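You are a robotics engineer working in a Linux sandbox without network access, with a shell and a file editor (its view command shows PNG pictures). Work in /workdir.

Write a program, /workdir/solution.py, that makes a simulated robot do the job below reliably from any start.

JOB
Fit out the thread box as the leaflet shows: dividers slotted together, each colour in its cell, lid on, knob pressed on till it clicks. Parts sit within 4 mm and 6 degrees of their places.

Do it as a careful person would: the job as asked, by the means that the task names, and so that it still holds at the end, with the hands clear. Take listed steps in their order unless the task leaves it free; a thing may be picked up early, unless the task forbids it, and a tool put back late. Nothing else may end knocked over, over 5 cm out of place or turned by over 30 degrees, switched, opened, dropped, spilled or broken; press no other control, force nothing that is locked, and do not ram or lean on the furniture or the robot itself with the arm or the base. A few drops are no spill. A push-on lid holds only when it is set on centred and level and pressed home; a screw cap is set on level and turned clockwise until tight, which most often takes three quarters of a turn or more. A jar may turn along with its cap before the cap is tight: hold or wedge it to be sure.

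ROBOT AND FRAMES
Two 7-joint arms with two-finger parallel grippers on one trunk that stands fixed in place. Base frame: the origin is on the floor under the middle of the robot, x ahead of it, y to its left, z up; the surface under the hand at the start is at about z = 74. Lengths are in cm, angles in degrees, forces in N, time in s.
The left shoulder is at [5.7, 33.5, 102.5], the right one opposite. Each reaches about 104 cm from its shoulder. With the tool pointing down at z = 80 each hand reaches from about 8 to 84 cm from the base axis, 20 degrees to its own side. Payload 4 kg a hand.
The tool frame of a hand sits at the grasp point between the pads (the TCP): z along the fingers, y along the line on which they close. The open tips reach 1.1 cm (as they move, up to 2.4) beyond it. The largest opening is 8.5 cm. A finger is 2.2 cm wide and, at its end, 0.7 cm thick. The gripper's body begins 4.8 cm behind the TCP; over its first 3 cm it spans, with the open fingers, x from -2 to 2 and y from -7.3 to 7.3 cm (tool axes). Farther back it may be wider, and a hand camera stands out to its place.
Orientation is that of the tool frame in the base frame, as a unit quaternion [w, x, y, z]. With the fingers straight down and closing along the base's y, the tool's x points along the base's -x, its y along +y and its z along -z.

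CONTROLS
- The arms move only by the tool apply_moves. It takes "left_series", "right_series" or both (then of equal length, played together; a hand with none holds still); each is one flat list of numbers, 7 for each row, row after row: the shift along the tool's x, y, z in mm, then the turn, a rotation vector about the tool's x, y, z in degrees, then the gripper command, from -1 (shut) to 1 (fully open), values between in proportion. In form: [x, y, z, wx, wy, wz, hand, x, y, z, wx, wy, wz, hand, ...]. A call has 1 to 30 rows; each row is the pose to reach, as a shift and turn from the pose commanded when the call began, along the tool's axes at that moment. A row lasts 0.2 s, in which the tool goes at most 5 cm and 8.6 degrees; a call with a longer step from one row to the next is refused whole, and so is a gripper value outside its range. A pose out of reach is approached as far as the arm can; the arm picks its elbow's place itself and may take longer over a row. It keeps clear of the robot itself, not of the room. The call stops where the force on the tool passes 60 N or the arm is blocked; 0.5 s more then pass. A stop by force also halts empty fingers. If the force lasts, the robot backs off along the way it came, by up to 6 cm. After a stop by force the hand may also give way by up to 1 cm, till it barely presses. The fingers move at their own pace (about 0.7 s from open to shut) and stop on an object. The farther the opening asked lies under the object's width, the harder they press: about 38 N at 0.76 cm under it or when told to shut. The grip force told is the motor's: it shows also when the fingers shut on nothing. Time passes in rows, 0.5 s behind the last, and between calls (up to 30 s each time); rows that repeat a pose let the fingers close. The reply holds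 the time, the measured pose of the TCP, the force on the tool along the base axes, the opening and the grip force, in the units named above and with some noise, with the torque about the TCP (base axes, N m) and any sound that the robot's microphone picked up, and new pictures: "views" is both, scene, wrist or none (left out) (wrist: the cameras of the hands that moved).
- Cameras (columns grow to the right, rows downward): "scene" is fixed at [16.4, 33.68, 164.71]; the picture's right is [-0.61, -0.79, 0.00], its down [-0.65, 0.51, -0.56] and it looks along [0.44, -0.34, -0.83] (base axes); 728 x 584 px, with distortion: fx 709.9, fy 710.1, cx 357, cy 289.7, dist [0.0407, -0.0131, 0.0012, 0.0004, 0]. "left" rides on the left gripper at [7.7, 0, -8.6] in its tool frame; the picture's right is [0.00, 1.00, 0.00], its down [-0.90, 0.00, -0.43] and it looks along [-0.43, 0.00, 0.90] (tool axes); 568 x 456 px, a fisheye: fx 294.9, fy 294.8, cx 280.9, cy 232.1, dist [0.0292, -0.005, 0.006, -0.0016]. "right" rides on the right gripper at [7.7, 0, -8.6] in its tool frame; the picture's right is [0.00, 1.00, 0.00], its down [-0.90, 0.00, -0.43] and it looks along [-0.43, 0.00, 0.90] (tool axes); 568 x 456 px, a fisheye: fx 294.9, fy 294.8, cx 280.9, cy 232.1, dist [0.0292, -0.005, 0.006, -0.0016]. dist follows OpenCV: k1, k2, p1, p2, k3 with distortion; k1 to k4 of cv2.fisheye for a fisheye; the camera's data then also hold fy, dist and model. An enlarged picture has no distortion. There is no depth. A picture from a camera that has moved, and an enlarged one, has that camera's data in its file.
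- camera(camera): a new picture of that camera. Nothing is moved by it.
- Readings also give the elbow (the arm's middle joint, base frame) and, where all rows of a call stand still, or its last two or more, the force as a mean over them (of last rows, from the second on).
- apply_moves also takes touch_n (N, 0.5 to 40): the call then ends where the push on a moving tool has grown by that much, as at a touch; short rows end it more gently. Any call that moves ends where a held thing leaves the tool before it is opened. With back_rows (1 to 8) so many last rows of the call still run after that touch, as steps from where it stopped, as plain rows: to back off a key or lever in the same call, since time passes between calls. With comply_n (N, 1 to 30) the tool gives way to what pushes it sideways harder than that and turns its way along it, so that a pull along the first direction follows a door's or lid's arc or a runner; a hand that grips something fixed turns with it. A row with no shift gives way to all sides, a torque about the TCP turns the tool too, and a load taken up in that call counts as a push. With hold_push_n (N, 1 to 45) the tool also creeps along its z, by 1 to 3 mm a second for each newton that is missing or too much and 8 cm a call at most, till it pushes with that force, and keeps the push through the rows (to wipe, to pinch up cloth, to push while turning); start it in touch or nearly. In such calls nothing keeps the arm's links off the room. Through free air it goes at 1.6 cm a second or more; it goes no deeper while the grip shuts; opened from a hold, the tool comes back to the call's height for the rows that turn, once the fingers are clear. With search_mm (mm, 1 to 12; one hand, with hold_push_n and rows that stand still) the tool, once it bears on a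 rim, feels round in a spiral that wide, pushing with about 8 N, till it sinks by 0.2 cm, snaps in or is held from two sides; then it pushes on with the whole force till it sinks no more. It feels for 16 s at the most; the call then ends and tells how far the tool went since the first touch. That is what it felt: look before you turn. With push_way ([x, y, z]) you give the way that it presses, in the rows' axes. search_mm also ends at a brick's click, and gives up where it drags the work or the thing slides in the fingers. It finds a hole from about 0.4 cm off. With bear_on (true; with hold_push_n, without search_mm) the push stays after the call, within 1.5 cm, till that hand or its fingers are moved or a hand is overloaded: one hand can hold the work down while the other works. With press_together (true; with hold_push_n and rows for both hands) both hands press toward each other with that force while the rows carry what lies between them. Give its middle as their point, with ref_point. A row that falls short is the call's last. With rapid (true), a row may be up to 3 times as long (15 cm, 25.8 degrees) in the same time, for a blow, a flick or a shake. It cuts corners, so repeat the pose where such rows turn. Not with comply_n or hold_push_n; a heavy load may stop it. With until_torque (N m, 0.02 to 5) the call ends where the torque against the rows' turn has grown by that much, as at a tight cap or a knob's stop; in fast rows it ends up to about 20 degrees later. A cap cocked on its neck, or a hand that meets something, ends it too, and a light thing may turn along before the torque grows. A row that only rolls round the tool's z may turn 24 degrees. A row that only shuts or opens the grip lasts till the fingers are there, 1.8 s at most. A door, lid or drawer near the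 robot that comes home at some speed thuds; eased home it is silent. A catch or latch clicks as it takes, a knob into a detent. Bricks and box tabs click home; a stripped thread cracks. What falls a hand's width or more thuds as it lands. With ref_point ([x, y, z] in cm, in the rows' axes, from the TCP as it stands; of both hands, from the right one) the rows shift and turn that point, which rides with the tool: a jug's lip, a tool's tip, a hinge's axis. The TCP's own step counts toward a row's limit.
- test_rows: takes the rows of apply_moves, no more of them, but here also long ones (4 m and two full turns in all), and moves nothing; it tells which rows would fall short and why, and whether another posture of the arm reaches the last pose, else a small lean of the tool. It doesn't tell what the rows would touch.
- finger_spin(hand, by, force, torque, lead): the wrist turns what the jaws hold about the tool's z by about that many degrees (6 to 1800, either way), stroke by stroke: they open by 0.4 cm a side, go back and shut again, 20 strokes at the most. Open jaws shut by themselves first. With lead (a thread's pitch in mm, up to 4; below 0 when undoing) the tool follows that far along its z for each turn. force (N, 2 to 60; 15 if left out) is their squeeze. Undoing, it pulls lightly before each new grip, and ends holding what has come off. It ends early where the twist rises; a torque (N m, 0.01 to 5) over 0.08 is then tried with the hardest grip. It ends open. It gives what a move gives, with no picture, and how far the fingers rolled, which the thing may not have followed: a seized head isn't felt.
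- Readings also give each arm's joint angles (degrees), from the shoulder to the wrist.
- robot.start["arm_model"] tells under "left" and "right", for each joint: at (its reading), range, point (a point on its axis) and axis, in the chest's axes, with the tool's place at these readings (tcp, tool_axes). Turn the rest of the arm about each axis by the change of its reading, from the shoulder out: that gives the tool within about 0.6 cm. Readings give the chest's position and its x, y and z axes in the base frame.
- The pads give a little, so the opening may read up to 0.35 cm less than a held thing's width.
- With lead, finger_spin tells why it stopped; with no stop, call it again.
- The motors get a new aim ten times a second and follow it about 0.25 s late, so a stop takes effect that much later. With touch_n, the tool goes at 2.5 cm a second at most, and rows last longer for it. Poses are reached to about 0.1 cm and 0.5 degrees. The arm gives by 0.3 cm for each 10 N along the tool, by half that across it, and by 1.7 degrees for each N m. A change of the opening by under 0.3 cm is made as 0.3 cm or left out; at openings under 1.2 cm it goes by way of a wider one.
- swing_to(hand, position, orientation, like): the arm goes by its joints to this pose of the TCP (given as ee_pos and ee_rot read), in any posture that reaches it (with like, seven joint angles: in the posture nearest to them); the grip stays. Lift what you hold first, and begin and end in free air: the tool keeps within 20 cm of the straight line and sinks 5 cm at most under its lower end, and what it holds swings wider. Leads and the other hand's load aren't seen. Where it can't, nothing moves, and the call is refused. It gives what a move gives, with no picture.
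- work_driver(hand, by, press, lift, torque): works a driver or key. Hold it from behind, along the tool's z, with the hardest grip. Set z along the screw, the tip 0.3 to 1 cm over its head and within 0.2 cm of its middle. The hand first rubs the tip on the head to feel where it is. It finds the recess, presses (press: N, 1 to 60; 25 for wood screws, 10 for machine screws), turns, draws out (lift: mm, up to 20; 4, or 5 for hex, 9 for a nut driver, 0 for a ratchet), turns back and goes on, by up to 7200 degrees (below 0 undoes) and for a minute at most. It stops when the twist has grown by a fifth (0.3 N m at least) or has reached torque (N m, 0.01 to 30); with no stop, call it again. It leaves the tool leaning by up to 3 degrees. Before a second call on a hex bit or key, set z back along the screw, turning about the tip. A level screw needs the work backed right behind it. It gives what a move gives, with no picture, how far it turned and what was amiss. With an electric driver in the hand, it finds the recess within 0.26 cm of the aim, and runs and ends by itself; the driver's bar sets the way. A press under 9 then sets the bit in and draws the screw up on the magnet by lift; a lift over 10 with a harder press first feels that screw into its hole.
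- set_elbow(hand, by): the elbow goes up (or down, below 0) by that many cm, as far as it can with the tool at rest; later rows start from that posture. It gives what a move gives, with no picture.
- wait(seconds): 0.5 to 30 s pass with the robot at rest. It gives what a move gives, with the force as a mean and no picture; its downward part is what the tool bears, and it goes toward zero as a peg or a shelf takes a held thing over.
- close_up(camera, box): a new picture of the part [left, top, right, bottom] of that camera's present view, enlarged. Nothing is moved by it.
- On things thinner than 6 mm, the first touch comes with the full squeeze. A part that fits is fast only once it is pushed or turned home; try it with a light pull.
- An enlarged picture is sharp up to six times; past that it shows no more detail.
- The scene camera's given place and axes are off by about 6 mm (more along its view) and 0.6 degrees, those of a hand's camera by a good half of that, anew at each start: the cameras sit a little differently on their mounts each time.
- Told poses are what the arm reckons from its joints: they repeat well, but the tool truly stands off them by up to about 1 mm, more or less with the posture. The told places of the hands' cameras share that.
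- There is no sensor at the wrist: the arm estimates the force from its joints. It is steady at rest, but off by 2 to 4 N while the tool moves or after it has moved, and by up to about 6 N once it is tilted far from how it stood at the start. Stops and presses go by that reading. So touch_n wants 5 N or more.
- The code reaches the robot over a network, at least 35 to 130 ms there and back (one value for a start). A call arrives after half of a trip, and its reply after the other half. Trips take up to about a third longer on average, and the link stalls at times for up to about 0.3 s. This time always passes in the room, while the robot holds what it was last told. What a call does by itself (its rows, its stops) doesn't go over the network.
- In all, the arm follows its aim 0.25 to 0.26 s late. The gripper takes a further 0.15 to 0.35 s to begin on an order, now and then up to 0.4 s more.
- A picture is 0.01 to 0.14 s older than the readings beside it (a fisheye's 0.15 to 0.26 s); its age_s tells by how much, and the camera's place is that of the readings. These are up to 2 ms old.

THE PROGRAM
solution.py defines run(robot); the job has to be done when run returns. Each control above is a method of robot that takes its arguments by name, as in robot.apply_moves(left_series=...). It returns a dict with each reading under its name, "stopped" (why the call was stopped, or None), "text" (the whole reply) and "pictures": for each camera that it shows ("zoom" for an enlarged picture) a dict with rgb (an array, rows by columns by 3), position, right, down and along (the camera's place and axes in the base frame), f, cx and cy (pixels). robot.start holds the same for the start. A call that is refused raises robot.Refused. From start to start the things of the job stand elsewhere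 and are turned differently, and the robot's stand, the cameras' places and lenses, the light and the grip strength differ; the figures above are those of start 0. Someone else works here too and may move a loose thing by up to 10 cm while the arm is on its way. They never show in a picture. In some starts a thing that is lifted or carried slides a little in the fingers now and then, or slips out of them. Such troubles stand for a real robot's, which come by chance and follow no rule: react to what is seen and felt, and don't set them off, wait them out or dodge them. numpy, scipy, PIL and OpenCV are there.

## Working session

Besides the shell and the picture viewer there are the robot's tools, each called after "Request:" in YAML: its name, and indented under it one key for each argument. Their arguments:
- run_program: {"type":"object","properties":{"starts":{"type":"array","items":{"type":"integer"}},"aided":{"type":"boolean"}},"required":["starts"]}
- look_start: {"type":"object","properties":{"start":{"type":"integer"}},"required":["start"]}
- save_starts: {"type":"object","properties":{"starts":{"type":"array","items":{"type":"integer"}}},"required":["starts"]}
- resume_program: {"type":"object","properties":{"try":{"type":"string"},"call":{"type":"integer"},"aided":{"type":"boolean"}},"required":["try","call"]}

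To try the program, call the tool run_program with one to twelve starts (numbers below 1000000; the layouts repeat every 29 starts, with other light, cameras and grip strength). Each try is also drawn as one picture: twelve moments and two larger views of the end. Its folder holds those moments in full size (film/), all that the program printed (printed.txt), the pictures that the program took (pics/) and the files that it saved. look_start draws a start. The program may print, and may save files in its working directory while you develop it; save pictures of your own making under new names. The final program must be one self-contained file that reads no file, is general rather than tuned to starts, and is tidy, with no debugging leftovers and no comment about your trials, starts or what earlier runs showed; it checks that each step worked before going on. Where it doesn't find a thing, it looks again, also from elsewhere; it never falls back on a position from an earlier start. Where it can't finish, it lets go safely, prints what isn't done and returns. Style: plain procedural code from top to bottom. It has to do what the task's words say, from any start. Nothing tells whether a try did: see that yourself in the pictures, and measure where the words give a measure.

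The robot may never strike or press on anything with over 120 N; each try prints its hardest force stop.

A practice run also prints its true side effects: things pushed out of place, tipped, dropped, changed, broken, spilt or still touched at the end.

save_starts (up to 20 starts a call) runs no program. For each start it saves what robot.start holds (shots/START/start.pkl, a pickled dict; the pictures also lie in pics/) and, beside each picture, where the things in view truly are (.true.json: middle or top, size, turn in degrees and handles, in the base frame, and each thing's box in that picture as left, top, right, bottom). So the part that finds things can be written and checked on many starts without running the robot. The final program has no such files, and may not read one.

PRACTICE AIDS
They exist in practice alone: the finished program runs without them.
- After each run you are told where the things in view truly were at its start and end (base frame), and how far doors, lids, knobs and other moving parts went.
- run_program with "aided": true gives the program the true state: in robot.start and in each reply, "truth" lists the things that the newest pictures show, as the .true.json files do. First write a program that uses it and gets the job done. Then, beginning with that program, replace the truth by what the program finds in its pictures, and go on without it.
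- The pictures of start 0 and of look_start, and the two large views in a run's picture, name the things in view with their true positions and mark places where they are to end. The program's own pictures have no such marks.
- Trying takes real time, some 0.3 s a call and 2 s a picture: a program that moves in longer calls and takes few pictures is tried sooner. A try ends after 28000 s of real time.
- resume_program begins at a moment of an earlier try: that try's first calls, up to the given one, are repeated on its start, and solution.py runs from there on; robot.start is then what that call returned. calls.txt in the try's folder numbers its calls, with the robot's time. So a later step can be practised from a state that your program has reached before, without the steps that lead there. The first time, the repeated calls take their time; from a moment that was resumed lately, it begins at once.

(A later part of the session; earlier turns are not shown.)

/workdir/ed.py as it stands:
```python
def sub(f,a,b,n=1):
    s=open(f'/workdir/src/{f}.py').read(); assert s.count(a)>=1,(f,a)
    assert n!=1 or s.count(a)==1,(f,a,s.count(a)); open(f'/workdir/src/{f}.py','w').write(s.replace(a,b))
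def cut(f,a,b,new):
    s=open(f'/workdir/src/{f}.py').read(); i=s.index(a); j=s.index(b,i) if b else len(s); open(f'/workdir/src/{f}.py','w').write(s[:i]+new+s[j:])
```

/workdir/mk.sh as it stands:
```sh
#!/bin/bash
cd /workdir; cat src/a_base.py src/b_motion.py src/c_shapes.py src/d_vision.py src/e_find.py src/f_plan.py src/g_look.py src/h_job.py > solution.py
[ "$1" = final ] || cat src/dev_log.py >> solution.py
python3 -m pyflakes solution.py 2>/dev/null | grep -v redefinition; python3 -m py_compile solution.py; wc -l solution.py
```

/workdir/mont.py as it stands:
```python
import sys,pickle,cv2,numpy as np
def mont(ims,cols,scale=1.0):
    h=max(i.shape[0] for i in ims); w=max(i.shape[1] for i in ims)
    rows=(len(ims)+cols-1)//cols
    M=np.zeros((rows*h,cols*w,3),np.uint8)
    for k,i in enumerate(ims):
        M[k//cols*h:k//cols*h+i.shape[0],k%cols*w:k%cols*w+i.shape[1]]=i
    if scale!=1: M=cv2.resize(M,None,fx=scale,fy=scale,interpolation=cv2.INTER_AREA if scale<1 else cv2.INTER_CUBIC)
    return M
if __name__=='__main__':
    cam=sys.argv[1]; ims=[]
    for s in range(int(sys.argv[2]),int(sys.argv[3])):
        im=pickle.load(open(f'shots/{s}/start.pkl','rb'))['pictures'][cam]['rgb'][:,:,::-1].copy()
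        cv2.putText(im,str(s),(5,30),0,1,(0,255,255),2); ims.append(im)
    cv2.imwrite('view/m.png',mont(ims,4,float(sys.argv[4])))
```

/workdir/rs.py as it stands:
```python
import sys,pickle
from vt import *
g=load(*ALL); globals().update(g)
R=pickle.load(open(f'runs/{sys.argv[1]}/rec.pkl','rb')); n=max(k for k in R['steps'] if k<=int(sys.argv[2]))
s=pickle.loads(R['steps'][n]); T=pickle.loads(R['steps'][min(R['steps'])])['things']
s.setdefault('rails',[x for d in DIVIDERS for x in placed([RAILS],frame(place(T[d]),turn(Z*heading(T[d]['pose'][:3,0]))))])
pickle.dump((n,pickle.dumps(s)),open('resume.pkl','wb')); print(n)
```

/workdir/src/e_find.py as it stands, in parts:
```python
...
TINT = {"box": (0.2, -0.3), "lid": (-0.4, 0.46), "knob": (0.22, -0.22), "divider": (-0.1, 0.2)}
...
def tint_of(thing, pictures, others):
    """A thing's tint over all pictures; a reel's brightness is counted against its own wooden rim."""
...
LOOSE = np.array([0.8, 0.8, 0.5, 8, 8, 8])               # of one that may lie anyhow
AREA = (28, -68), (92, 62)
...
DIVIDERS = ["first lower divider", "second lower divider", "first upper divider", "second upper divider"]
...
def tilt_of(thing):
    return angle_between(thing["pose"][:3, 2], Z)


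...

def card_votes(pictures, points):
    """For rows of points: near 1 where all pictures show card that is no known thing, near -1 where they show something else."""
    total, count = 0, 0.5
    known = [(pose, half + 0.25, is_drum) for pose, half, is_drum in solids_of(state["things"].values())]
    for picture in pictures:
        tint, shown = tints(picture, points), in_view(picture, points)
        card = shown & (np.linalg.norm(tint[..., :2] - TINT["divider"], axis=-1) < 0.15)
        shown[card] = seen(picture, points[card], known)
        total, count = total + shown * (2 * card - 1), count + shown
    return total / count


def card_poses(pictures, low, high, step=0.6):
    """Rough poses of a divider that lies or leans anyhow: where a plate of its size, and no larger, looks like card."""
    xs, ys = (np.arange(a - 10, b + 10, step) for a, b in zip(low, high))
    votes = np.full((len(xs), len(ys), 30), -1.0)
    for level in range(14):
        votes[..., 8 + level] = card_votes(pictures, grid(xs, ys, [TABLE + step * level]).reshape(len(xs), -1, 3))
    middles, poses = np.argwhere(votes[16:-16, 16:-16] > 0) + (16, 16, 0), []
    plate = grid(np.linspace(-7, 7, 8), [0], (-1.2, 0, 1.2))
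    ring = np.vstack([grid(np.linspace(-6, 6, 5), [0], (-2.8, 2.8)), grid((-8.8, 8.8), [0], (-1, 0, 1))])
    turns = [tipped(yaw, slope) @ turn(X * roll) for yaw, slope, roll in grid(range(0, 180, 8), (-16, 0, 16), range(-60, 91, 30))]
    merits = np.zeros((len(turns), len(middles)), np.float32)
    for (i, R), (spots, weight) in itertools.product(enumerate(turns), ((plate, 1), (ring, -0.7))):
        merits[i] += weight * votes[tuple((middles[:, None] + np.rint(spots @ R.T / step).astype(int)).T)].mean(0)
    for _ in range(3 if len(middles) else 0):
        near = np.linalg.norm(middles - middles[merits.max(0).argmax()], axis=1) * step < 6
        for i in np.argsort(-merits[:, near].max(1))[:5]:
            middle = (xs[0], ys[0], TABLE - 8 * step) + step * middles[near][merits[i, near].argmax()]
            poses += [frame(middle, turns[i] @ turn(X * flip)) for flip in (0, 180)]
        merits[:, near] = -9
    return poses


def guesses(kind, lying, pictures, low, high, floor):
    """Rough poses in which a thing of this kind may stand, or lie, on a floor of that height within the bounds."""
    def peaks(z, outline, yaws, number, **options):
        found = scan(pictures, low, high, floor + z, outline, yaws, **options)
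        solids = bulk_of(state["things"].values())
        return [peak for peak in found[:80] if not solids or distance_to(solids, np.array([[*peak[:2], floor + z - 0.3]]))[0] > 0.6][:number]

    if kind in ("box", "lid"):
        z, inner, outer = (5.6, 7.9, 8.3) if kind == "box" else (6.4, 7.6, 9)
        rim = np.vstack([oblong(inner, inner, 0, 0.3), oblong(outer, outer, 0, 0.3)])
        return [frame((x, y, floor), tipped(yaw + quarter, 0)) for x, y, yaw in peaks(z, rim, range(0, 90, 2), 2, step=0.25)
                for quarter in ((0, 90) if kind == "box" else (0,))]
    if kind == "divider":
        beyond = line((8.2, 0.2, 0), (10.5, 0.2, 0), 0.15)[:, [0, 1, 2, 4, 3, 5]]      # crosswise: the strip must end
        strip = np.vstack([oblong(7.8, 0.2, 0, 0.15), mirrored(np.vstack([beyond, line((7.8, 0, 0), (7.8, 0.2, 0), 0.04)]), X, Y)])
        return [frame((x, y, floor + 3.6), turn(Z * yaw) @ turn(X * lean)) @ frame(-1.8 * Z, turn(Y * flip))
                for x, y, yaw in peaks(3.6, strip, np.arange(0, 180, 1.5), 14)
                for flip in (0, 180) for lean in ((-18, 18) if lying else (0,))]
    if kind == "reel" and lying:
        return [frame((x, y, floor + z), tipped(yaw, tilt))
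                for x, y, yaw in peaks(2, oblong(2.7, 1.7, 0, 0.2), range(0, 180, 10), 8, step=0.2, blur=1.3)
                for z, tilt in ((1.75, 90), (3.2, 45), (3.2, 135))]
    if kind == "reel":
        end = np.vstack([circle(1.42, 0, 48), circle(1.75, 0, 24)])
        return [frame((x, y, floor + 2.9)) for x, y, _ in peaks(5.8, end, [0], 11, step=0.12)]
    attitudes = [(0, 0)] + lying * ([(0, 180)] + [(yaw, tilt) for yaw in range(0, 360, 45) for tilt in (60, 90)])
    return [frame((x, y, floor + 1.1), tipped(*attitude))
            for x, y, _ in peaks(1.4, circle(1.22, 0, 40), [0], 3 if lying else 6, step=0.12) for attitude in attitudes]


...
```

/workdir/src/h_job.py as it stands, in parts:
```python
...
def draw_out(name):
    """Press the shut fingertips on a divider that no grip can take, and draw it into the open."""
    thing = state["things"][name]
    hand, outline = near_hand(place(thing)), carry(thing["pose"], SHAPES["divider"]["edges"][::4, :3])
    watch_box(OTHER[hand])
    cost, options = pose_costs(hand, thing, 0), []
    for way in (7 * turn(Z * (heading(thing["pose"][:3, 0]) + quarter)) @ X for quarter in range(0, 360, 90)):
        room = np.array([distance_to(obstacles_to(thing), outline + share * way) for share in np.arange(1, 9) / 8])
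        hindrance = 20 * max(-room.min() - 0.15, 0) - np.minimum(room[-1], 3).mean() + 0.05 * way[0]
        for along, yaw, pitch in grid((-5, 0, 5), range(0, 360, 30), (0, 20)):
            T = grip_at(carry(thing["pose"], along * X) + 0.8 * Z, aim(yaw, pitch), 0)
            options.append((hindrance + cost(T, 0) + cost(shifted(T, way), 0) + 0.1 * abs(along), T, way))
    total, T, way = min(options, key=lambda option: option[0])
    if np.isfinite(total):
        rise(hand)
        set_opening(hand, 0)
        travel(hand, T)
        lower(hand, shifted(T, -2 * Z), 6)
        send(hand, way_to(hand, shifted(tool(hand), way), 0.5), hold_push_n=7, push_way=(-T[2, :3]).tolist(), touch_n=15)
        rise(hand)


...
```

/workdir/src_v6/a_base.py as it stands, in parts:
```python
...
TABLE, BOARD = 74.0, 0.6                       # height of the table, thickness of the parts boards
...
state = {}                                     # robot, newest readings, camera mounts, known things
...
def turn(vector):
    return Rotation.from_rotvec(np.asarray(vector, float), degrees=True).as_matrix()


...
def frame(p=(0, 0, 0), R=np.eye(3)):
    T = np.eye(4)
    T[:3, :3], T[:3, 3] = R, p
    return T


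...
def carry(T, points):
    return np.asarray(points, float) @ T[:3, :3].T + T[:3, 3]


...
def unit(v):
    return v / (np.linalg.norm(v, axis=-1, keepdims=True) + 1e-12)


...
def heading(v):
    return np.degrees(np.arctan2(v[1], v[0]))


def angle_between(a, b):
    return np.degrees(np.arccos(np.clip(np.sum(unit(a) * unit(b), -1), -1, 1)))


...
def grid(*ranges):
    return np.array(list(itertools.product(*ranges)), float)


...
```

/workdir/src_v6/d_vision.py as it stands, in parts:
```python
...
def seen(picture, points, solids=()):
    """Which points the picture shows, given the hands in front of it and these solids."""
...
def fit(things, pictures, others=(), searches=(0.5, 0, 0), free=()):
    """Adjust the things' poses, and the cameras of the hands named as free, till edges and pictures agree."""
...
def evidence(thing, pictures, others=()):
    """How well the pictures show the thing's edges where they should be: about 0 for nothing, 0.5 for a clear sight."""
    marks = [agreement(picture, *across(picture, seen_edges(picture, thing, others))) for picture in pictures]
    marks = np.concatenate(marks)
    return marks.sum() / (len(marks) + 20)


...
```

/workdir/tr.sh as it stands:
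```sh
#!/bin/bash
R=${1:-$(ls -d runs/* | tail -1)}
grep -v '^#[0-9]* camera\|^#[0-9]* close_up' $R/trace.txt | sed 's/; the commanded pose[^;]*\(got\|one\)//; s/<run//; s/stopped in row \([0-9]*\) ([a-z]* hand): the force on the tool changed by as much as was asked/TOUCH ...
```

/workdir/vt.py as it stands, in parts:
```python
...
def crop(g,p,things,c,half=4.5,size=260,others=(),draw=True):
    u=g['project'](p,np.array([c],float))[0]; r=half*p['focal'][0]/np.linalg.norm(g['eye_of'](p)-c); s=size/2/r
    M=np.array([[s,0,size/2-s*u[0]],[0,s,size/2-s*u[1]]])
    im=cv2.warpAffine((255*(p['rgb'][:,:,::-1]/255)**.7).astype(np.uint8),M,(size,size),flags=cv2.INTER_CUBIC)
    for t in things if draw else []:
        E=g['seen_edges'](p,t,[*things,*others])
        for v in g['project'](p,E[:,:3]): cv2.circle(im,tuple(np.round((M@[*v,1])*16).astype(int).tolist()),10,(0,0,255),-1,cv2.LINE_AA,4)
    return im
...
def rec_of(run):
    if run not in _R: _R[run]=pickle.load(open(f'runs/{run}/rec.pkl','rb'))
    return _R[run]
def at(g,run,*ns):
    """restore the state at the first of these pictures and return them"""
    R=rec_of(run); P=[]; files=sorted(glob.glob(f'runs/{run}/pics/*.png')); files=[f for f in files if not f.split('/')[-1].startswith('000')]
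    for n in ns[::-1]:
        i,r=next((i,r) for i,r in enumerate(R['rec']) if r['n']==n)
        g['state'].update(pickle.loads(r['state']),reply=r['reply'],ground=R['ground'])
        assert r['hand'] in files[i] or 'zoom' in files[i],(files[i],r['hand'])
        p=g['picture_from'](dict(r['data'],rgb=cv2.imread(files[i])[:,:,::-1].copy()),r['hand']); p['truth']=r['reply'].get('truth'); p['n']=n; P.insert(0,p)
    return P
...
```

Request:
resume_program:
  try: "023_start169"
  call: 164
  aided: true

```text
start 169: the program ran to its end; ended at 495 s after 51 calls; force stops 0; side effects: none; picture: runs/025_start169/film.png
truly, at the start (base frame, cm): thread box middle [63.9, -1.4, 76.8], turned -85.0 degrees; slotted divider middle [64.9, 28.2, 76.4], turned -90.0 degrees; slotted divider middle [68.7, 28.2, 76.4], turned -90.0 degrees; slotted divider middle [72.5, 28.2, 76.4], turned -90.0 degrees; slotted divider middle [76.3, 28.2, 76.4], turned -90.0 degrees; red reel middle [50.8, 31.5, 77.5], turned -90.0 degrees; orange reel middle [52.2, 38.3, 77.5], turned 177.0 degrees; yellow reel middle [42.5, 38.0, 75.7], turned -93.0 degrees; green reel middle [49.5, -31.9, 77.5], turned -48.0 degrees; blue reel middle [47.9, 22.5, 77.5], turned -165.0 degrees; purple reel middle [50.9, -17.7, 77.5], turned 61.0 degrees; pink reel middle [54.3, 23.0, 77.5], turned -139.0 degrees; white reel middle [48.2, 12.5, 76.9], turned -118.0 degrees; black reel middle [58.3, 31.5, 77.5], turned -90.0 degrees; window lid middle [66.4, -35.7, 78.2], turned 89.0 degrees; lid knob middle [47.6, -42.1, 75.7], turned -25.0 degrees
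truly, at the end (base frame, cm): 
The thread box is fitted out.
```

```bash
cd /workdir; cat > tv.sh <<'E'
#!/bin/bash
./tr.sh $1 | grep -v 'travel<survey\|travel<park\|travel<look_from\|steer\|travel<watch\|open_wide\|rise<travel' | sed -E 's/ q\[[^]]*\] e-?[0-9]*//; s/ d\[[^]]*\]\[[^]]*\]//; s/ divider//g; s/ +/ /g' | cut -c1-190
E
chmod +x tv.sh; ./tv.sh | head -60
```

```text
STEP at 164
INSPECT 164 second upper [73.92 26.67 75.69] y90.1 t118.4 ev0.43
PLAN second upper left cost 11.1 final False from second upper [73.92 26.67 75.69] y90.1 t118.4
#176 t405 set_opening<take l n4 p[69.28, 9.07, 89.52] y60p45r0 F[-1.5, -0.2, 2.0] g4.45/0 
#177 t408 travel<close_in l n14 p[73.95, 20.27, 84.85] y90p0r-0 F[-0.5, -0.3, -0.9] g4.45/0 
 refit [178] OK ev0.56 moved0.10 second upper [73.97 26.7 75.77] y90.0 t119.8
#179 t412 lower<close_in l n15 {'touch_n': 8} p[74.07, 20.32, 79.54] y90p0r-2 F[0.1, -0.9, -0.9] g4.45/0 
 refit [180] OK ev0.55 moved0.10 second upper [74.02 26.62 75.82] y90.0 t119.6
#181 t413 lower<take l n1 {'touch_n': 8} p[74.14, 20.24, 79.45] y90p-0r-2 F[-0.3, -0.3, -0.9] g4.45/0 
#182 t415 lower<take l n7 {'touch_n': 8} p[74.06, 20.24, 76.96] y90p0r-2 F[0.0, -1.4, 1.4] g4.45/0 
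#183 t417 set_opening<take l n4 p[74.08, 20.24, 76.99] y90p0r-1 F[0.2, -1.5, 1.2] g3.37/5 
#184 t419 rise<take l n7 p[74.08, 20.19, 85.02] y90p-0r-2 F[-0.6, 0.3, -0.7] g3.37/5 
STEP at 184
#185 t424 travel<hand_over r n26 p[43.97, -30.94, 102.05] y0p0r-0 F[-1.1, 1.5, 0.7] g8.53/0 
#186 t427 set_opening<hand_over r n4 p[43.97, -30.94, 102.05] y0p0r-0 F[-1.1, 1.5, 0.7] g3.03/0 
#187 t433 travel<hand_over l n30 p[59.3, 9.25, 90.32] y-94p1r-0 F[-0.9, -1.2, -0.6] g3.37/6 
#188 t436 travel<hand_over l n13 p[53.98, 5.23, 92.14] y-160p0r-2 F[-1.0, -0.9, -1.4] g3.37/5 
#189 t440 travel<hand_over r n15 p[51.81, -7.53, 91.28] y20p-0r-60 F[1.7, -0.9, -0.4] g3.03/0 
 hold [190, 191] ev0.29>0.46 before second upper [47.98 3.02 91.01] y-160.1 t120.1 after second upper [47.94 3.03 90.91] y-159.8 t119.0
#192 t442 hand_over<work r n4 p[50.0, -2.41, 94.13] y19p-0r-61 F[2.0, -1.9, -3.1] g3.03/0 
#193 t444 hand_over<work r n12 {'touch_n': 8} p[48.69, 0.91, 92.19] y20p0r-61 F[1.9, -1.4, -1.7] g3.03/0 
#194 t446 set_opening<hand_over r n4 p[48.69, 0.89, 92.16] y19p-0r-61 F[1.7, -1.3, -1.9] g0.41/21 
#195 t448 set_opening<hand_over l n4 p[53.99, 5.25, 92.18] y-160p0r-2 F[-0.8, -1.2, -0.9] g5.47/0 
#196 t451 hand_over<work l n8 p[53.86, 5.65, 104.24] y-160p0r-2 F[-1.3, -0.3, -1.0] g5.47/0 
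STEP at 196
#200 t468 travel<put r n14 p[63.3, 1.71, 86.96] y4p-0r-0 F[-0.8, 0.3, -0.3] g0.41/20 
 refit [201, 202] OK ev0.49 moved0.00 box [63.43 -1.05 76.8 ] y-86.2 t0.0
 hold [201, 202] ev0.28>0.51 before second upper [63.29 1.72 84.34] y-175.9 t179.7 after second upper [63.3 1.71 84.56] y-176.0 t179.4
#203 t470 lower<thread_in r n6 {'touch_n': 8} p[62.83, 1.62, 85.17] y4p6r-0 F[-1.0, -0.2, 0.6] g0.41/20 
#204 t475 thread_in<set_down r n24 {'touch_n': 14} p[62.88, 1.7, 82.62] y4p1r0 F[0.0, -1.4, 0.8] g0.41/20 
#205 t477 lower<thread_in r n7 {'touch_n': 14} p[62.88, 1.62, 80.23] y4p0r0 F[0.1, 0.2, 3.7] g0.41/20 
#206 t479 set_opening<put r n4 p[62.86, 1.64, 80.11] y4p0r0 F[0.9, 0.7, 1.4] g1.5/0 
#207 t481 press_home<put r n5 p[62.92, 1.61, 83.35] y4p0r0 F[-0.1, 0.4, -0.8] g1.5/0 
#208 t482 set_opening<press_home r n4 p[62.9, 1.6, 83.32] y4p0r0 F[0.1, 0.4, -0.8] g0.0/20 
#209 t484 lower<press_home r n5 {'touch_n': 38} p[62.91, 1.65, 81.94] y4p0r0 F[-1.6, -0.7, 5.5] g0.0/14 
#210 t485 rise<put r n3 p[62.84, 1.62, 84.7] y4p0r0 F[-0.8, 0.9, 1.4] g0.0/20 
 refit [211, 212] OK ev0.49 moved0.37 box [63.06 -1.03 76.8 ] y-85.6 t0.0
 refit [211, 212] OK ev0.29 moved0.27 second upper [62.77 1.61 77.8 ] y-176.2 t180.0
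 confirm True True ev0.35 second upper [62.82 1.56 77.8 ] y-176.1 t180.0
STEP at 212
END 92 s 10 cpu
```

```bash
cd /workdir; cat > inject.txt <<'E'
dict(only=DIVIDERS,setbacks=3,pre="draw_out('second upper divider')")
E
```

```text
(no output)
```

Request:
resume_program:
  try: "023_start169"
  call: 164
  aided: true

```text
start 169: the program ran to its end; ended at 525 s after 61 calls; force stops 0; side effects: none; picture: runs/026_start169/film.png
truly, at the start (base frame, cm): thread box middle [63.9, -1.4, 76.8], turned -85.0 degrees; slotted divider middle [64.9, 28.2, 76.4], turned -90.0 degrees; slotted divider middle [68.7, 28.2, 76.4], turned -90.0 degrees; slotted divider middle [72.5, 28.2, 76.4], turned -90.0 degrees; slotted divider middle [76.3, 28.2, 76.4], turned -90.0 degrees; red reel middle [50.8, 31.5, 77.5], turned -90.0 degrees; orange reel middle [52.2, 38.3, 77.5], turned 177.0 degrees; yellow reel middle [42.5, 38.0, 75.7], turned -93.0 degrees; green reel middle [49.5, -31.9, 77.5], turned -48.0 degrees; blue reel middle [47.9, 22.5, 77.5], turned -165.0 degrees; purple reel middle [50.9, -17.7, 77.5], turned 61.0 degrees; pink reel middle [54.3, 23.0, 77.5], turned -139.0 degrees; white reel middle [48.2, 12.5, 76.9], turned -118.0 degrees; black reel middle [58.3, 31.5, 77.5], turned -90.0 degrees; window lid middle [66.4, -35.7, 78.2], turned 89.0 degrees; lid knob middle [47.6, -42.1, 75.7], turned -25.0 degrees
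truly, at the end (base frame, cm): thread box middle [63.0, -1.0, 76.8], turned -86.0 degrees; slotted divider middle [65.7, -0.9, 77.8], turned -86.0 degrees; slotted divider middle [60.4, -1.3, 77.8], turned -86.0 degrees; slotted divider middle [63.3, -3.8, 77.8], turned -175.0 degrees; slotted divider middle [62.9, 1.6, 77.8], turned 4.0 degrees; red reel middle [51.0, 31.5, 77.5], turned -90.0 degrees; orange reel middle [52.5, 38.2, 77.5], turned 177.0 degrees; yellow reel middle [42.5, 38.0, 75.7], turned -93.0 degrees; green reel middle [49.5, -31.9, 77.5], turned -48.0 degrees; blue reel middle [48.1, 22.5, 77.5], turned -165.0 degrees; purple reel middle [50.9, -17.7, 77.5], turned 61.0 degrees; pink reel middle [54.5, 23.0, 77.5], turned -139.0 degrees; white reel middle [48.2, 12.4, 76.9], turned -118.0 degrees; black reel middle [58.5, 31.5, 77.5], turned -90.0 degrees; window lid middle [66.4, -35.7, 78.2], turned 89.0 degrees; lid knob middle [47.6, -42.1, 75.7], turned -25.0 degrees
The thread box is fitted out.
```

```bash
cd /workdir; ./tv.sh | head -40
```

```text
#165 t369 set_opening<draw_out l n4 p[70.52, 17.01, 90.61] y-120p-15r-0 F[-0.1, -0.2, 0.6] g0.0/18 
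#166 t376 travel<draw_out l n29 p[73.97, 26.62, 84.96] y30p-0r-0 F[-1.3, -0.4, 1.0] g0.0/18 
#167 t380 lower<draw_out l n23 {'touch_n': 6} p[73.89, 26.68, 78.52] y30p0r0 F[-0.9, -0.6, 0.5] g0.0/18 TOUCH21 
#168 t383 draw_out l n18 {'hold_push_n': 7, 'touch_n': 15} p[74.21, 23.2, 78.51] y30p0r0 F[-0.7, -0.1, 0.7] g0.0/14 TOUCH12 
#169 t385 rise<draw_out l n6 p[74.22, 23.16, 85.07] y30p0r0 F[-1.0, -1.3, -0.9] g0.0/17 
STEP at 169
INSPECT 169 second upper [74.21 23.45 75.99] y89.8 t89.8 ev0.57
PLAN second upper left cost 1.4 final False from second upper [74.21 23.45 75.99] y89.8 t89.8
#183 t432 set_opening<take l n4 p[69.18, 9.18, 89.51] y60p45r0 F[-0.6, -0.9, 2.2] g4.45/0 
#184 t435 travel<close_in l n13 p[73.88, 18.18, 85.08] y90p-0r7 F[-1.0, -1.0, -0.5] g4.45/0 
 refit [185] OK ev0.62 moved0.12 second upper [74.24 23.57 76.03] y89.7 t90.5
#186 t438 lower<close_in l n13 {'touch_n': 8} p[73.77, 18.24, 80.42] y90p1r6 F[-0.6, -0.1, -0.3] g4.45/0 
 refit [187] OK ev0.58 moved0.15 second upper [74.26 23.43 76.09] y89.7 t91.1
#188 t439 lower<take l n1 {'touch_n': 8} p[73.8, 18.17, 80.31] y90p-0r6 F[-0.2, -0.6, 0.0] g4.45/0 
#189 t441 lower<take l n7 {'touch_n': 8} p[73.97, 18.12, 77.77] y90p0r6 F[-1.2, -0.4, 0.3] g4.45/0 
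#190 t443 set_opening<take l n4 p[73.98, 18.11, 77.86] y90p0r6 F[-1.1, -0.4, 0.4] g3.6/6 
#191 t445 rise<take l n7 p[73.98, 18.13, 85.14] y90p0r6 F[-1.0, 0.4, -1.3] g3.6/5 
STEP at 191
#192 t450 travel<hand_over r n26 p[43.95, -30.97, 102.03] y-0p0r0 F[-0.2, 1.3, -0.2] g8.53/0 
#193 t452 set_opening<hand_over r n4 p[43.96, -30.96, 102.03] y-0p0r0 F[-0.4, 1.4, 0.0] g2.99/0 
#196 t462 travel<hand_over l n30 p[59.41, 9.51, 90.35] y-80p16r-5 F[-0.9, -0.1, 0.0] g3.6/6 
#197 t466 travel<hand_over l n16 p[52.77, 5.4, 92.72] y-160p0r-23 F[-0.9, -0.3, -0.7] g3.6/5 
#199 t471 travel<hand_over r n15 p[52.5, -9.52, 91.88] y19p-0r-60 F[1.5, -2.3, -1.5] g2.99/0 
 hold [200, 201] ev0.22>0.46 before second upper [48.01 2.97 91.06] y-160.2 t120.0 after second upper [47.94 2.94 90.97] y-160.3 t119.3
#202 t473 hand_over<work r n5 p[49.88, -2.47, 94.22] y20p-0r-61 F[1.8, -1.6, -2.5] g2.99/0 
#203 t476 hand_over<work r n12 {'touch_n': 8} p[48.71, 0.76, 92.25] y20p0r-60 F[0.4, -2.4, -2.0] g2.99/0 
#204 t478 set_opening<hand_over r n4 p[48.73, 0.74, 92.24] y19p-0r-60 F[1.3, -1.9, -1.7] g0.41/20 
#205 t479 set_opening<hand_over l n4 p[52.77, 5.42, 92.75] y-160p0r-23 F[-1.0, -0.3, -0.4] g5.58/0 
#206 t482 hand_over<work l n8 p[51.17, 9.82, 103.74] y-160p-0r-23 F[-1.1, 0.0, -0.1] g5.58/0 
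STEP at 206
#210 t498 travel<put r n14 p[63.27, 1.64, 86.94] y4p-0r-0 F[-0.8, 0.2, -0.4] g0.41/20 
 refit [211, 212] OK ev0.49 moved0.04 box [63.46 -1.05 76.8 ] y-86.2 t0.0
 hold [211, 212] ev0.25>0.50 before second upper [63.26 1.65 84.32] y-176.4 t179.7 after second upper [63.23 1.64 84.45] y-176.5 t179.7
#213 t500 lower<thread_in r n5 {'touch_n': 8} p[62.95, 1.57, 85.24] y4p6r0 F[-0.5, 2.1, 0.6] g0.41/20 
#214 t505 thread_in<set_down r n24 {'touch_n': 14} p[62.95, 1.67, 82.78] y4p0r-0 F[-0.4, -1.7, 0.8] g0.41/20 
#215 t507 lower<thread_in r n8 {'touch_n': 14} p[63.0, 1.63, 80.3] y4p-0r0 F[-1.4, 0.0, 4.8] g0.41/20 
#216 t509 set_opening<put r n4 p[62.95, 1.6, 80.16] y4p-0r0 F[0.7, 1.0, 0.7] g1.5/0 
#217 t510 press_home<put r n5 p[62.96, 1.6, 83.41] y4p0r0 F[0.8, 0.3, 0.1] g1.5/0 
#218 t512 set_opening<press_home r n4 p[62.97, 1.6, 83.42] y4p0r0 F[0.6, 0.6, 0.3] g0.0/19 
#219 t514 lower<press_home r n6 {'touch_n': 38} p[63.0, 1.66, 81.95] y4p0r0 F[-1.2, 0.9, 6.0] g0.0/15 
```

```bash
cd /workdir; python3 - <<'E'
from ed import *
sub('h_job','for way in (7 * turn','for way in (4 * turn')
sub('h_job','np.arange(1, 9) / 8])','np.arange(1, 7) / 6])')
sub('h_job','tolist(), touch_n=15)','tolist(), touch_n=18)')
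E
./mk.sh; python3 rs.py 023_start163 508; cat > inject.txt <<'E'
dict(only=['lid'],setbacks=1,drop=['lid'],rows=(13,14))
E
```

```text
1870 solution.py
508
```

Request:
resume_program:
  try: "023_start163"
  call: 508
  aided: true

```text
start 163: the program ran to its end; ended at 1376 s after 95 calls; force stops 0; side effects: none; picture: runs/027_start163/film.png
truly, at the start (base frame, cm): thread box middle [68.3, 3.2, 76.8], turned -88.0 degrees; slotted divider middle [69.9, 33.2, 76.4], turned -90.0 degrees; slotted divider middle [73.7, 33.2, 76.4], turned -90.0 degrees; slotted divider middle [77.5, 33.2, 76.4], turned -90.0 degrees; slotted divider middle [81.3, 33.2, 76.4], turned -90.0 degrees; red reel middle [54.2, 40.4, 77.5], turned 161.0 degrees; orange reel middle [65.0, 45.0, 77.5], turned -68.0 degrees; yellow reel middle [52.9, 16.8, 76.9], turned -88.0 degrees; green reel middle [55.8, -31.5, 77.5], turned -143.0 degrees; blue reel middle [62.2, 19.9, 77.5], turned -131.0 degrees; purple reel middle [54.5, -19.6, 77.5], turned -45.0 degrees; pink reel middle [65.3, 28.3, 77.5], turned 34.0 degrees; white reel middle [52.8, 28.1, 77.5], turned 151.0 degrees; black reel middle [64.6, 37.6, 77.5], turned -91.0 degrees; window lid middle [69.8, -26.3, 78.2], turned 86.0 degrees; lid knob middle [60.8, -12.0, 75.7], turned 68.0 degrees
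truly, at the end (base frame, cm): thread box middle [67.7, 3.7, 76.8], turned -89.0 degrees; slotted divider middle [70.4, 3.8, 77.8], turned -89.0 degrees; slotted divider middle [65.1, 3.5, 77.8], turned -89.0 degrees; slotted divider middle [67.8, 1.0, 77.8], turned -176.0 degrees; slotted divider middle [67.7, 6.3, 77.8], turned -177.0 degrees; red reel middle [72.9, 9.1, 78.9], turned 163.0 degrees; orange reel middle [73.7, 3.6, 78.9], turned -66.0 degrees; yellow reel middle [73.3, -0.6, 78.9], turned 120.0 degrees; green reel middle [67.6, 9.0, 78.9], turned -170.0 degrees; blue reel middle [67.7, 3.6, 78.9], turned -129.0 degrees; purple reel middle [67.7, -2.4, 78.9], turned -43.0 degrees; pink reel middle [62.4, 8.9, 78.9], turned 41.0 degrees; white reel middle [62.3, 3.6, 78.9], turned 153.0 degrees; black reel middle [62.3, -1.4, 78.9], turned -114.0 degrees; window lid middle [67.5, -17.3, 80.6], turned 125.0 degrees; lid knob middle [61.7, -10.5, 75.7], turned 61.0 degrees
Setback: the lid slipped out of the fingers.
Setback: the yellow is not to be seen.
Not done: yellow, purple, black, lid, knob.
```

```bash
cd /workdir; ./tv.sh | head -40
```

```text
STEP at 508
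PLAN lid right cost 2.2 final True from lid [ 69.94 -26.35 78.29] y85.9 t0.5
#511 t1074 set_opening<take r n4 p[53.16, -15.68, 100.31] y-120p-30r-0 F[-1.8, -0.2, -0.8] g1.5/0 
#512 t1081 travel<close_in r n30 p[70.09, -26.21, 85.63] y26p5r-0 F[1.0, 0.9, -0.4] g1.5/0 
 refit [513] OK ev0.58 moved0.11 lid [ 69.92 -26.32 78.37] y85.9 t0.4 | err[ 0.12 -0.02 0.17] y86.0 t0
#514 t1082 lower<close_in r n2 {'touch_n': 8} p[70.21, -26.2, 86.14] y26p5r0 F[-0.3, 1.5, 0.8] g1.5/0 
 refit [515] OK ev0.58 moved0.07 lid [ 69.86 -26.34 78.38] y86.0 t0.5 | err[ 0.06 -0.04 0.18] y86.0 t0
#516 t1083 lower<take r n1 {'touch_n': 8} p[70.08, -26.11, 85.9] y26p4r0 F[0.3, 2.1, 0.3] g1.5/0 
#517 t1085 lower<take r n7 {'touch_n': 8} p[70.24, -26.17, 83.55] y26p4r0 F[0.3, 0.5, 4.2] g1.5/0 
#518 t1087 set_opening<take r n4 p[70.24, -26.15, 83.59] y26p4r0 F[0.0, 0.7, 4.7] g0.49/28 
#519 t1089 rise<take r n8 p[70.19, -26.17, 92.14] y26p4r0 F[-0.6, 0.2, -0.5] g0.49/28 
STEP at 519
INJECT lid
#520 t1091 travel<put r n9 p[68.12, 1.59, 92.22] y31p5r0 F[-0.3, 1.9, 0.3] g1.4/0 
#521 t1093 travel<put r n4 p[68.08, 1.64, 92.28] y31p5r0 F[-0.4, 2.1, 0.3] g0.0/24 
SETBACK the lid slipped out of the fingers
 confirm True True ev0.39 red [72.86 9.3 78.9 ] y136.8 t0.0 | err[-0.04 0.1 0. ] y164.0 t0
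 confirm True True ev0.25 orange [73.06 3.9 78.9 ] y121.8 t0.0 | err[ 0.06 0.1 -0. ] y-67.0 t0
 refit [525, 527, 529] FAILED ev0.06 moved0.00 yellow [73.17 -1.41 78.9 ] y-133.2 t0.0 | err[-0.13 0.09 0. ] y97.0 t0
 confirm False True ev0.06 yellow [73.17 -1.41 78.9 ] y-133.2 t0.0 | err[-0.13 0.09 0. ] y97.0 t0
 confirm True True ev0.36 green [67.51 9.18 78.9 ] y-163.2 t0.0 | err[0.01 0.08 0. ] y-170.0 t180
 confirm True True ev0.22 blue [67.72 3.7 78.9 ] y-133.2 t0.0 | err[ 0.02 0. -0. ] y-129.0 t0
 refit [525, 527, 529] FAILED ev0.10 moved0.00 purple [67.79 -1.62 78.9 ] y136.8 t0.0 | err[-0.01 0.08 0. ] y-43.0 t0
 confirm False True ev0.10 purple [67.79 -1.62 78.9 ] y136.8 t0.0 | err[-0.01 0.08 0. ] y-43.0 t0
 confirm True True ev0.27 pink [62.2 8.98 78.9 ] y1.8 t0.0 | err[-0. 0.08 0. ] y41.0 t0
 confirm True True ev0.22 white [62.22 3.77 78.9 ] y-133.2 t0.0 | err[0.02 0.07 0. ] y154.0 t0
 refit [525, 527, 529] FAILED ev0.03 moved0.00 black [62.46 -1.85 78.9 ] y136.8 t0.0 | err[0.06 0.05 0. ] y-89.0 t0
 confirm False True ev0.03 black [62.46 -1.85 78.9 ] y136.8 t0.0 | err[0.06 0.05 0. ] y-89.0 t0
 refit [525, 527, 529] FAILED ev0.09 moved0.00 knob [ 60.87 -11.94 75.7 ] y-0.2 t0.0 | err[ 0.07 0.06 -0. ] y68.0 t4
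STOCK ['lid', 'yellow', 'purple'] missing; wall -54.5
STEP at 601
SETBACK the yellow is not to be seen
END 251 s 67 cpu
```

```bash
cd /workdir; export OMP_NUM_THREADS=1; cat > w15.py <<'E'
from w14 import *
run=sys.argv[1]; ns=[r['n'] for r in rec_of(run)['rec']]; print(ns)
P=at(g,run,*[n for n in ns if int(sys.argv[2])<=n<=int(sys.argv[3])]); c=np.array(eval(sys.argv[4]))
ims=[crop(g,p,[],c,17,380,draw=0) for p in P[:8]]; ims+=[0*ims[0]]*(-len(ims)%4)
cv2.imwrite('view/a.png',np.vstack([np.hstack(ims[i:i+4]) for i in range(0,len(ims),4)]))
print([v for v in P[0]['truth'] if 'lid' in v['name']])
E
ls runs/027_start163/pics | head -3; ls runs/027_start163/pics | wc -l; python3 w15.py 027_start163 535 565 67,-10,80
```

```text
559_left.json
559_left.png
564_right.json
68
[513, 515, 525, 527, 529, 531, 533, 535, 539, 541, 543, 546, 548, 550, 555, 558, 560, 564, 567, 569, 571, 575, 578, 580, 584, 586, 588, 590, 593, 595, 597, 599, 601]Traceback (most recent call last):
  File "/workdir/w15.py", line 3, in <module>
    P=at(g,run,*[n for n in ns if int(sys.argv[2])<=n<=int(sys.argv[3])]); c=np.array(eval(sys.argv[4]))
  File "/workdir/vt.py", line 47, in at
    assert r['hand'] in files[i] or 'zoom' in files[i],(files[i],r['hand'])
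           ^^^^^^^^^^^^^^^^^^^^^^^^^^^^^^^^^^^^^^^^^^^
AssertionError: ('runs/027_start163/pics/613_right.png', 'left')
```

```bash
cd /workdir; export OMP_NUM_THREADS=1; python3 - <<'E'
s=open('vt.py').read()
s=s.replace("files=sorted(glob.glob(f'runs/{run}/pics/*.png')); files=[f for f in files if not f.split('/')[-1].startswith('000')]","files=sorted(glob.glob(f'runs/{run}/pics/*.png'),key=lambda f:int(f.split('/')[-1].split('_')[0]))[-len(R['rec']):]")
open('vt.py','w').write(s)
E
python3 w15.py 027_start163 539 570 67,-10,80
```

```text
[513, 515, 525, 527, 529, 531, 533, 535, 539, 541, 543, 546, 548, 550, 555, 558, 560, 564, 567, 569, 571, 575, 578, 580, 584, 586, 588, 590, 593, 595, 597, 599, 601]
[{'name': 'window lid', 'centre': [68.9, -6.5, 82.3], 'size': [18.0, 18.0, 7.2], 'yaw': 91.0, 'tilt': 24, 'foot_top_z': [74.6, 90.0]}, {'name': 'lid knob', 'centre': [60.8, -12.0, 75.7], 'size': [2.4, 2.4, 2.2], 'yaw': 68.0, 'tilt': 4, 'foot_top_z': [74.6, 76.9]}, {'name': 'lid board', 'centre': [67.8, -22.8, 74.3], 'size': [28.0, 32.0, 0.6], 'yaw': -90.0, 'tilt': 0, 'foot_top_z': [74.0, 74.6]}]
```

View /workdir/view/a.png

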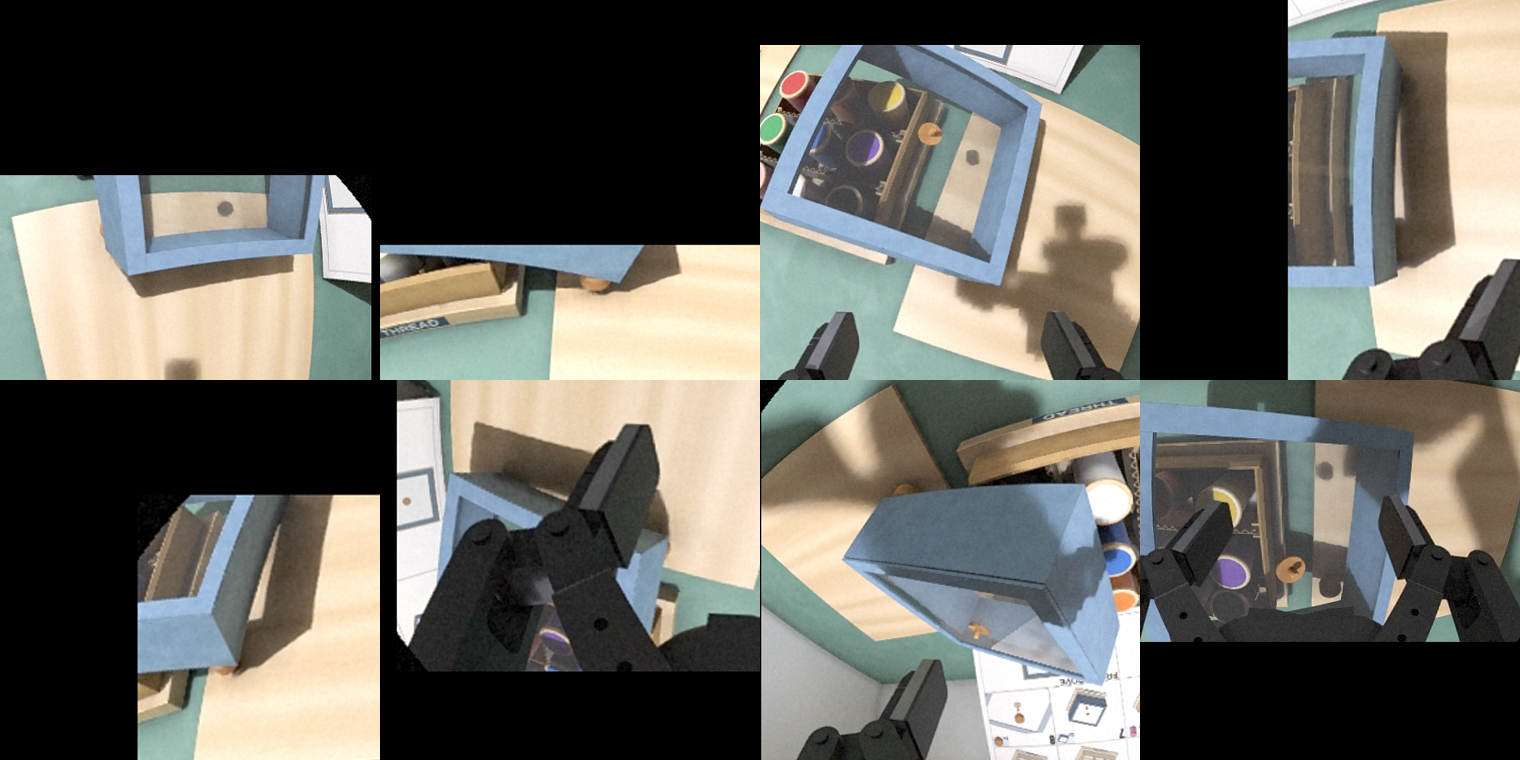

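```bash
cd /workdir; export OMP_NUM_THREADS=1; python3 - <<'E'
from ed import *
sub('e_find','''def card_votes(pictures, points):
    """For rows of points: near 1 where all pictures show card that is no known thing, near -1 where they show something else."""''','''def tint_votes(kind, pictures, points):
    """For rows of points: near 1 where all pictures show this kind's tint on no known thing, near -1 where they show another."""''')
sub('e_find','''        card = shown & (np.linalg.norm(tint[..., :2] - TINT["divider"], axis=-1) < 0.15)
        shown[card] = seen(picture, points[card], known)
        total, count = total + shown * (2 * card - 1), count + shown
''','''        like = shown & (np.linalg.norm(tint[..., :2] - TINT[kind], axis=-1) < 0.15)
        shown[like] = seen(picture, points[like], known)
        total, count = total + shown * (2 * like - 1), count + shown
''')
sub('e_find','card_votes(pictures, grid','tint_votes("divider", pictures, grid')
sub('e_find','''def guesses(kind,''','''def lid_poses(pictures, low, high, step=0.7):
    """Rough poses of a lid that lies askew, from how the points of its colour are spread."""
    xs, ys = (np.arange(a - 10, b + 10, step) for a, b in zip(low, high))
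    levels = [grid(xs, ys, [z]).reshape(len(xs), -1, 3) for z in TABLE + np.arange(1, 17, step)]
    points = np.vstack([level[tint_votes("lid", pictures, level) > 0.3] for level in levels])
    if len(points) < 200:
        return []
    points = points[np.linalg.norm(points - np.median(points, 0), axis=1) < 16]
    axis = np.linalg.eigh(np.cov(points.T))[1][:, 0]
    axis *= np.sign(axis[2])
    lean = turn(unit(np.cross(Z, axis)) * angle_between(Z, axis))
    middle = (np.percentile(points @ lean, 3, 0) + np.percentile(points @ lean, 97, 0)) / 2
    return [frame(lean @ middle - 3.2 * axis, lean @ turn(Z * yaw)) for yaw in range(0, 90, 10)]


def guesses(kind,''')
E
cat > w16.py <<'E'
from w14 import *
run=sys.argv[1]; ns=[r['n'] for r in rec_of(run)['rec']]
P=at(g,run,*[n for n in ns if int(sys.argv[2])<=n<=int(sys.argv[3])]); print(len(P))
print([v for p in P for v in p['truth'] if 'window' in v['name']][0])
t0=time.time(); Q=lid_poses(P,*AREA); print(time.time()-t0)
known=list(state['things'].values())
for q in Q:
    t=dict(kind='lid',pose=q,play=LOOSE); fit([t],P,known,(1,.5,.3,0,0))
    print(carry(q,3.6*Z),q[:3,2],'>',carry(t['pose'],3.6*Z),round(tilt_of(t),1),round(heading(t['pose'][:3,0])),round(evidence(t,P,known),2),tint_of(t,P,known))
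E
python3 w16.py 027_start163 525 550
```

```text
12
{'name': 'window lid', 'centre': [68.9, -6.5, 82.3], 'size': [18.0, 18.0, 7.2], 'yaw': 91.0, 'tilt': 24, 'foot_top_z': [74.6, 90.0]}
2.358290910720825
[70.46 -6.68 83.93] [ 0.07 -0.48  0.88] > [70.41 -6.54 82.87] 27.9 4 0.27 [-0.38  0.42  0.  ]
[70.46 -6.68 83.93] [ 0.07 -0.48  0.88] > [69.96 -7.05 82.27] 28.1 10 0.14 [-0.22  0.21  0.  ]
[70.46 -6.68 83.93] [ 0.07 -0.48  0.88] > [70.45 -6.5  83.5 ] 30.3 18 0.06 [-0.29  0.21  0.  ]
[70.46 -6.68 83.93] [ 0.07 -0.48  0.88] > [70.43 -6.2  83.87] 31.4 29 0.05 [-0.24  0.22  0.  ]
[70.46 -6.68 83.93] [ 0.07 -0.48  0.88] > [70.2  -5.8  84.22] 31.9 36 0.06 [-0.23  0.21  0.  ]
[70.46 -6.68 83.93] [ 0.07 -0.48  0.88] > [70.66 -6.14 83.87] 32.4 46 0.06 [-0.22  0.2   0.  ]
[70.46 -6.68 83.93] [ 0.07 -0.48  0.88] > [70.11 -5.63 84.3 ] 31.9 55 0.07 [-0.33  0.29  0.  ]
[70.46 -6.68 83.93] [ 0.07 -0.48  0.88] > [70.89 -6.05 83.27] 30.1 68 0.09 [-0.36  0.27  0.  ]
[70.46 -6.68 83.93] [ 0.07 -0.48  0.88] > [70.58 -6.32 83.59] 29.7 78 0.11 [-0.33  0.39  0.  ]
```

```bash
cd /workdir; export OMP_NUM_THREADS=1; cat > w16.py <<'E'
from w14 import *
run=sys.argv[1]; ns=[r['n'] for r in rec_of(run)['rec']]
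P=at(g,run,*[n for n in ns if int(sys.argv[2])<=n<=int(sys.argv[3])]); print(len(P))
print([v for p in P for v in p['truth'] if 'window' in v['name']][0])
t0=time.time(); Q=lid_poses(P,*AREA); print(time.time()-t0)
known=list(state['things'].values())
for S in ((2,1,.5,.3,0,0),(2.5,2,1.5,1,.5,.3,0,0)):
 for q in Q[:2]+Q[-1:]:
    t0=time.time(); t=dict(kind='lid',pose=q,play=LOOSE); fit([t],P,known,S)
    print(carry(q,3.6*Z),q[:3,2],'>',carry(t['pose'],3.6*Z),round(tilt_of(t),1),round(heading(t['pose'][:3,0])),round(evidence(t,P,known),2),tint_of(t,P,known),round(time.time()-t0,1))
E
python3 w16.py 027_start163 525 550
```

```text
12
{'name': 'window lid', 'centre': [68.9, -6.5, 82.3], 'size': [18.0, 18.0, 7.2], 'yaw': 91.0, 'tilt': 24, 'foot_top_z': [74.6, 90.0]}
2.3592312335968018
[70.46 -6.68 83.93] [ 0.07 -0.48  0.88] > [69.   -6.59 82.85] 27.2 3 0.45 [-0.38  0.43  0.  ] 0.3
[70.46 -6.68 83.93] [ 0.07 -0.48  0.88] > [69.25 -6.31 82.13] 28.6 7 0.24 [-0.38  0.43  0.  ] 0.3
[70.46 -6.68 83.93] [ 0.07 -0.48  0.88] > [70.01 -5.88 83.57] 29.9 81 0.15 [-0.37  0.4   0.  ] 0.3
[70.46 -6.68 83.93] [ 0.07 -0.48  0.88] > [69.   -6.55 82.66] 25.8 3 0.48 [-0.38  0.43  0.  ] 0.5
[70.46 -6.68 83.93] [ 0.07 -0.48  0.88] > [69.   -6.55 82.66] 25.8 3 0.48 [-0.38  0.43  0.  ] 0.4
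[70.46 -6.68 83.93] [ 0.07 -0.48  0.88] > [69.01 -6.49 82.34] 23.6 91 0.54 [-0.38  0.43  0.  ] 0.4
```

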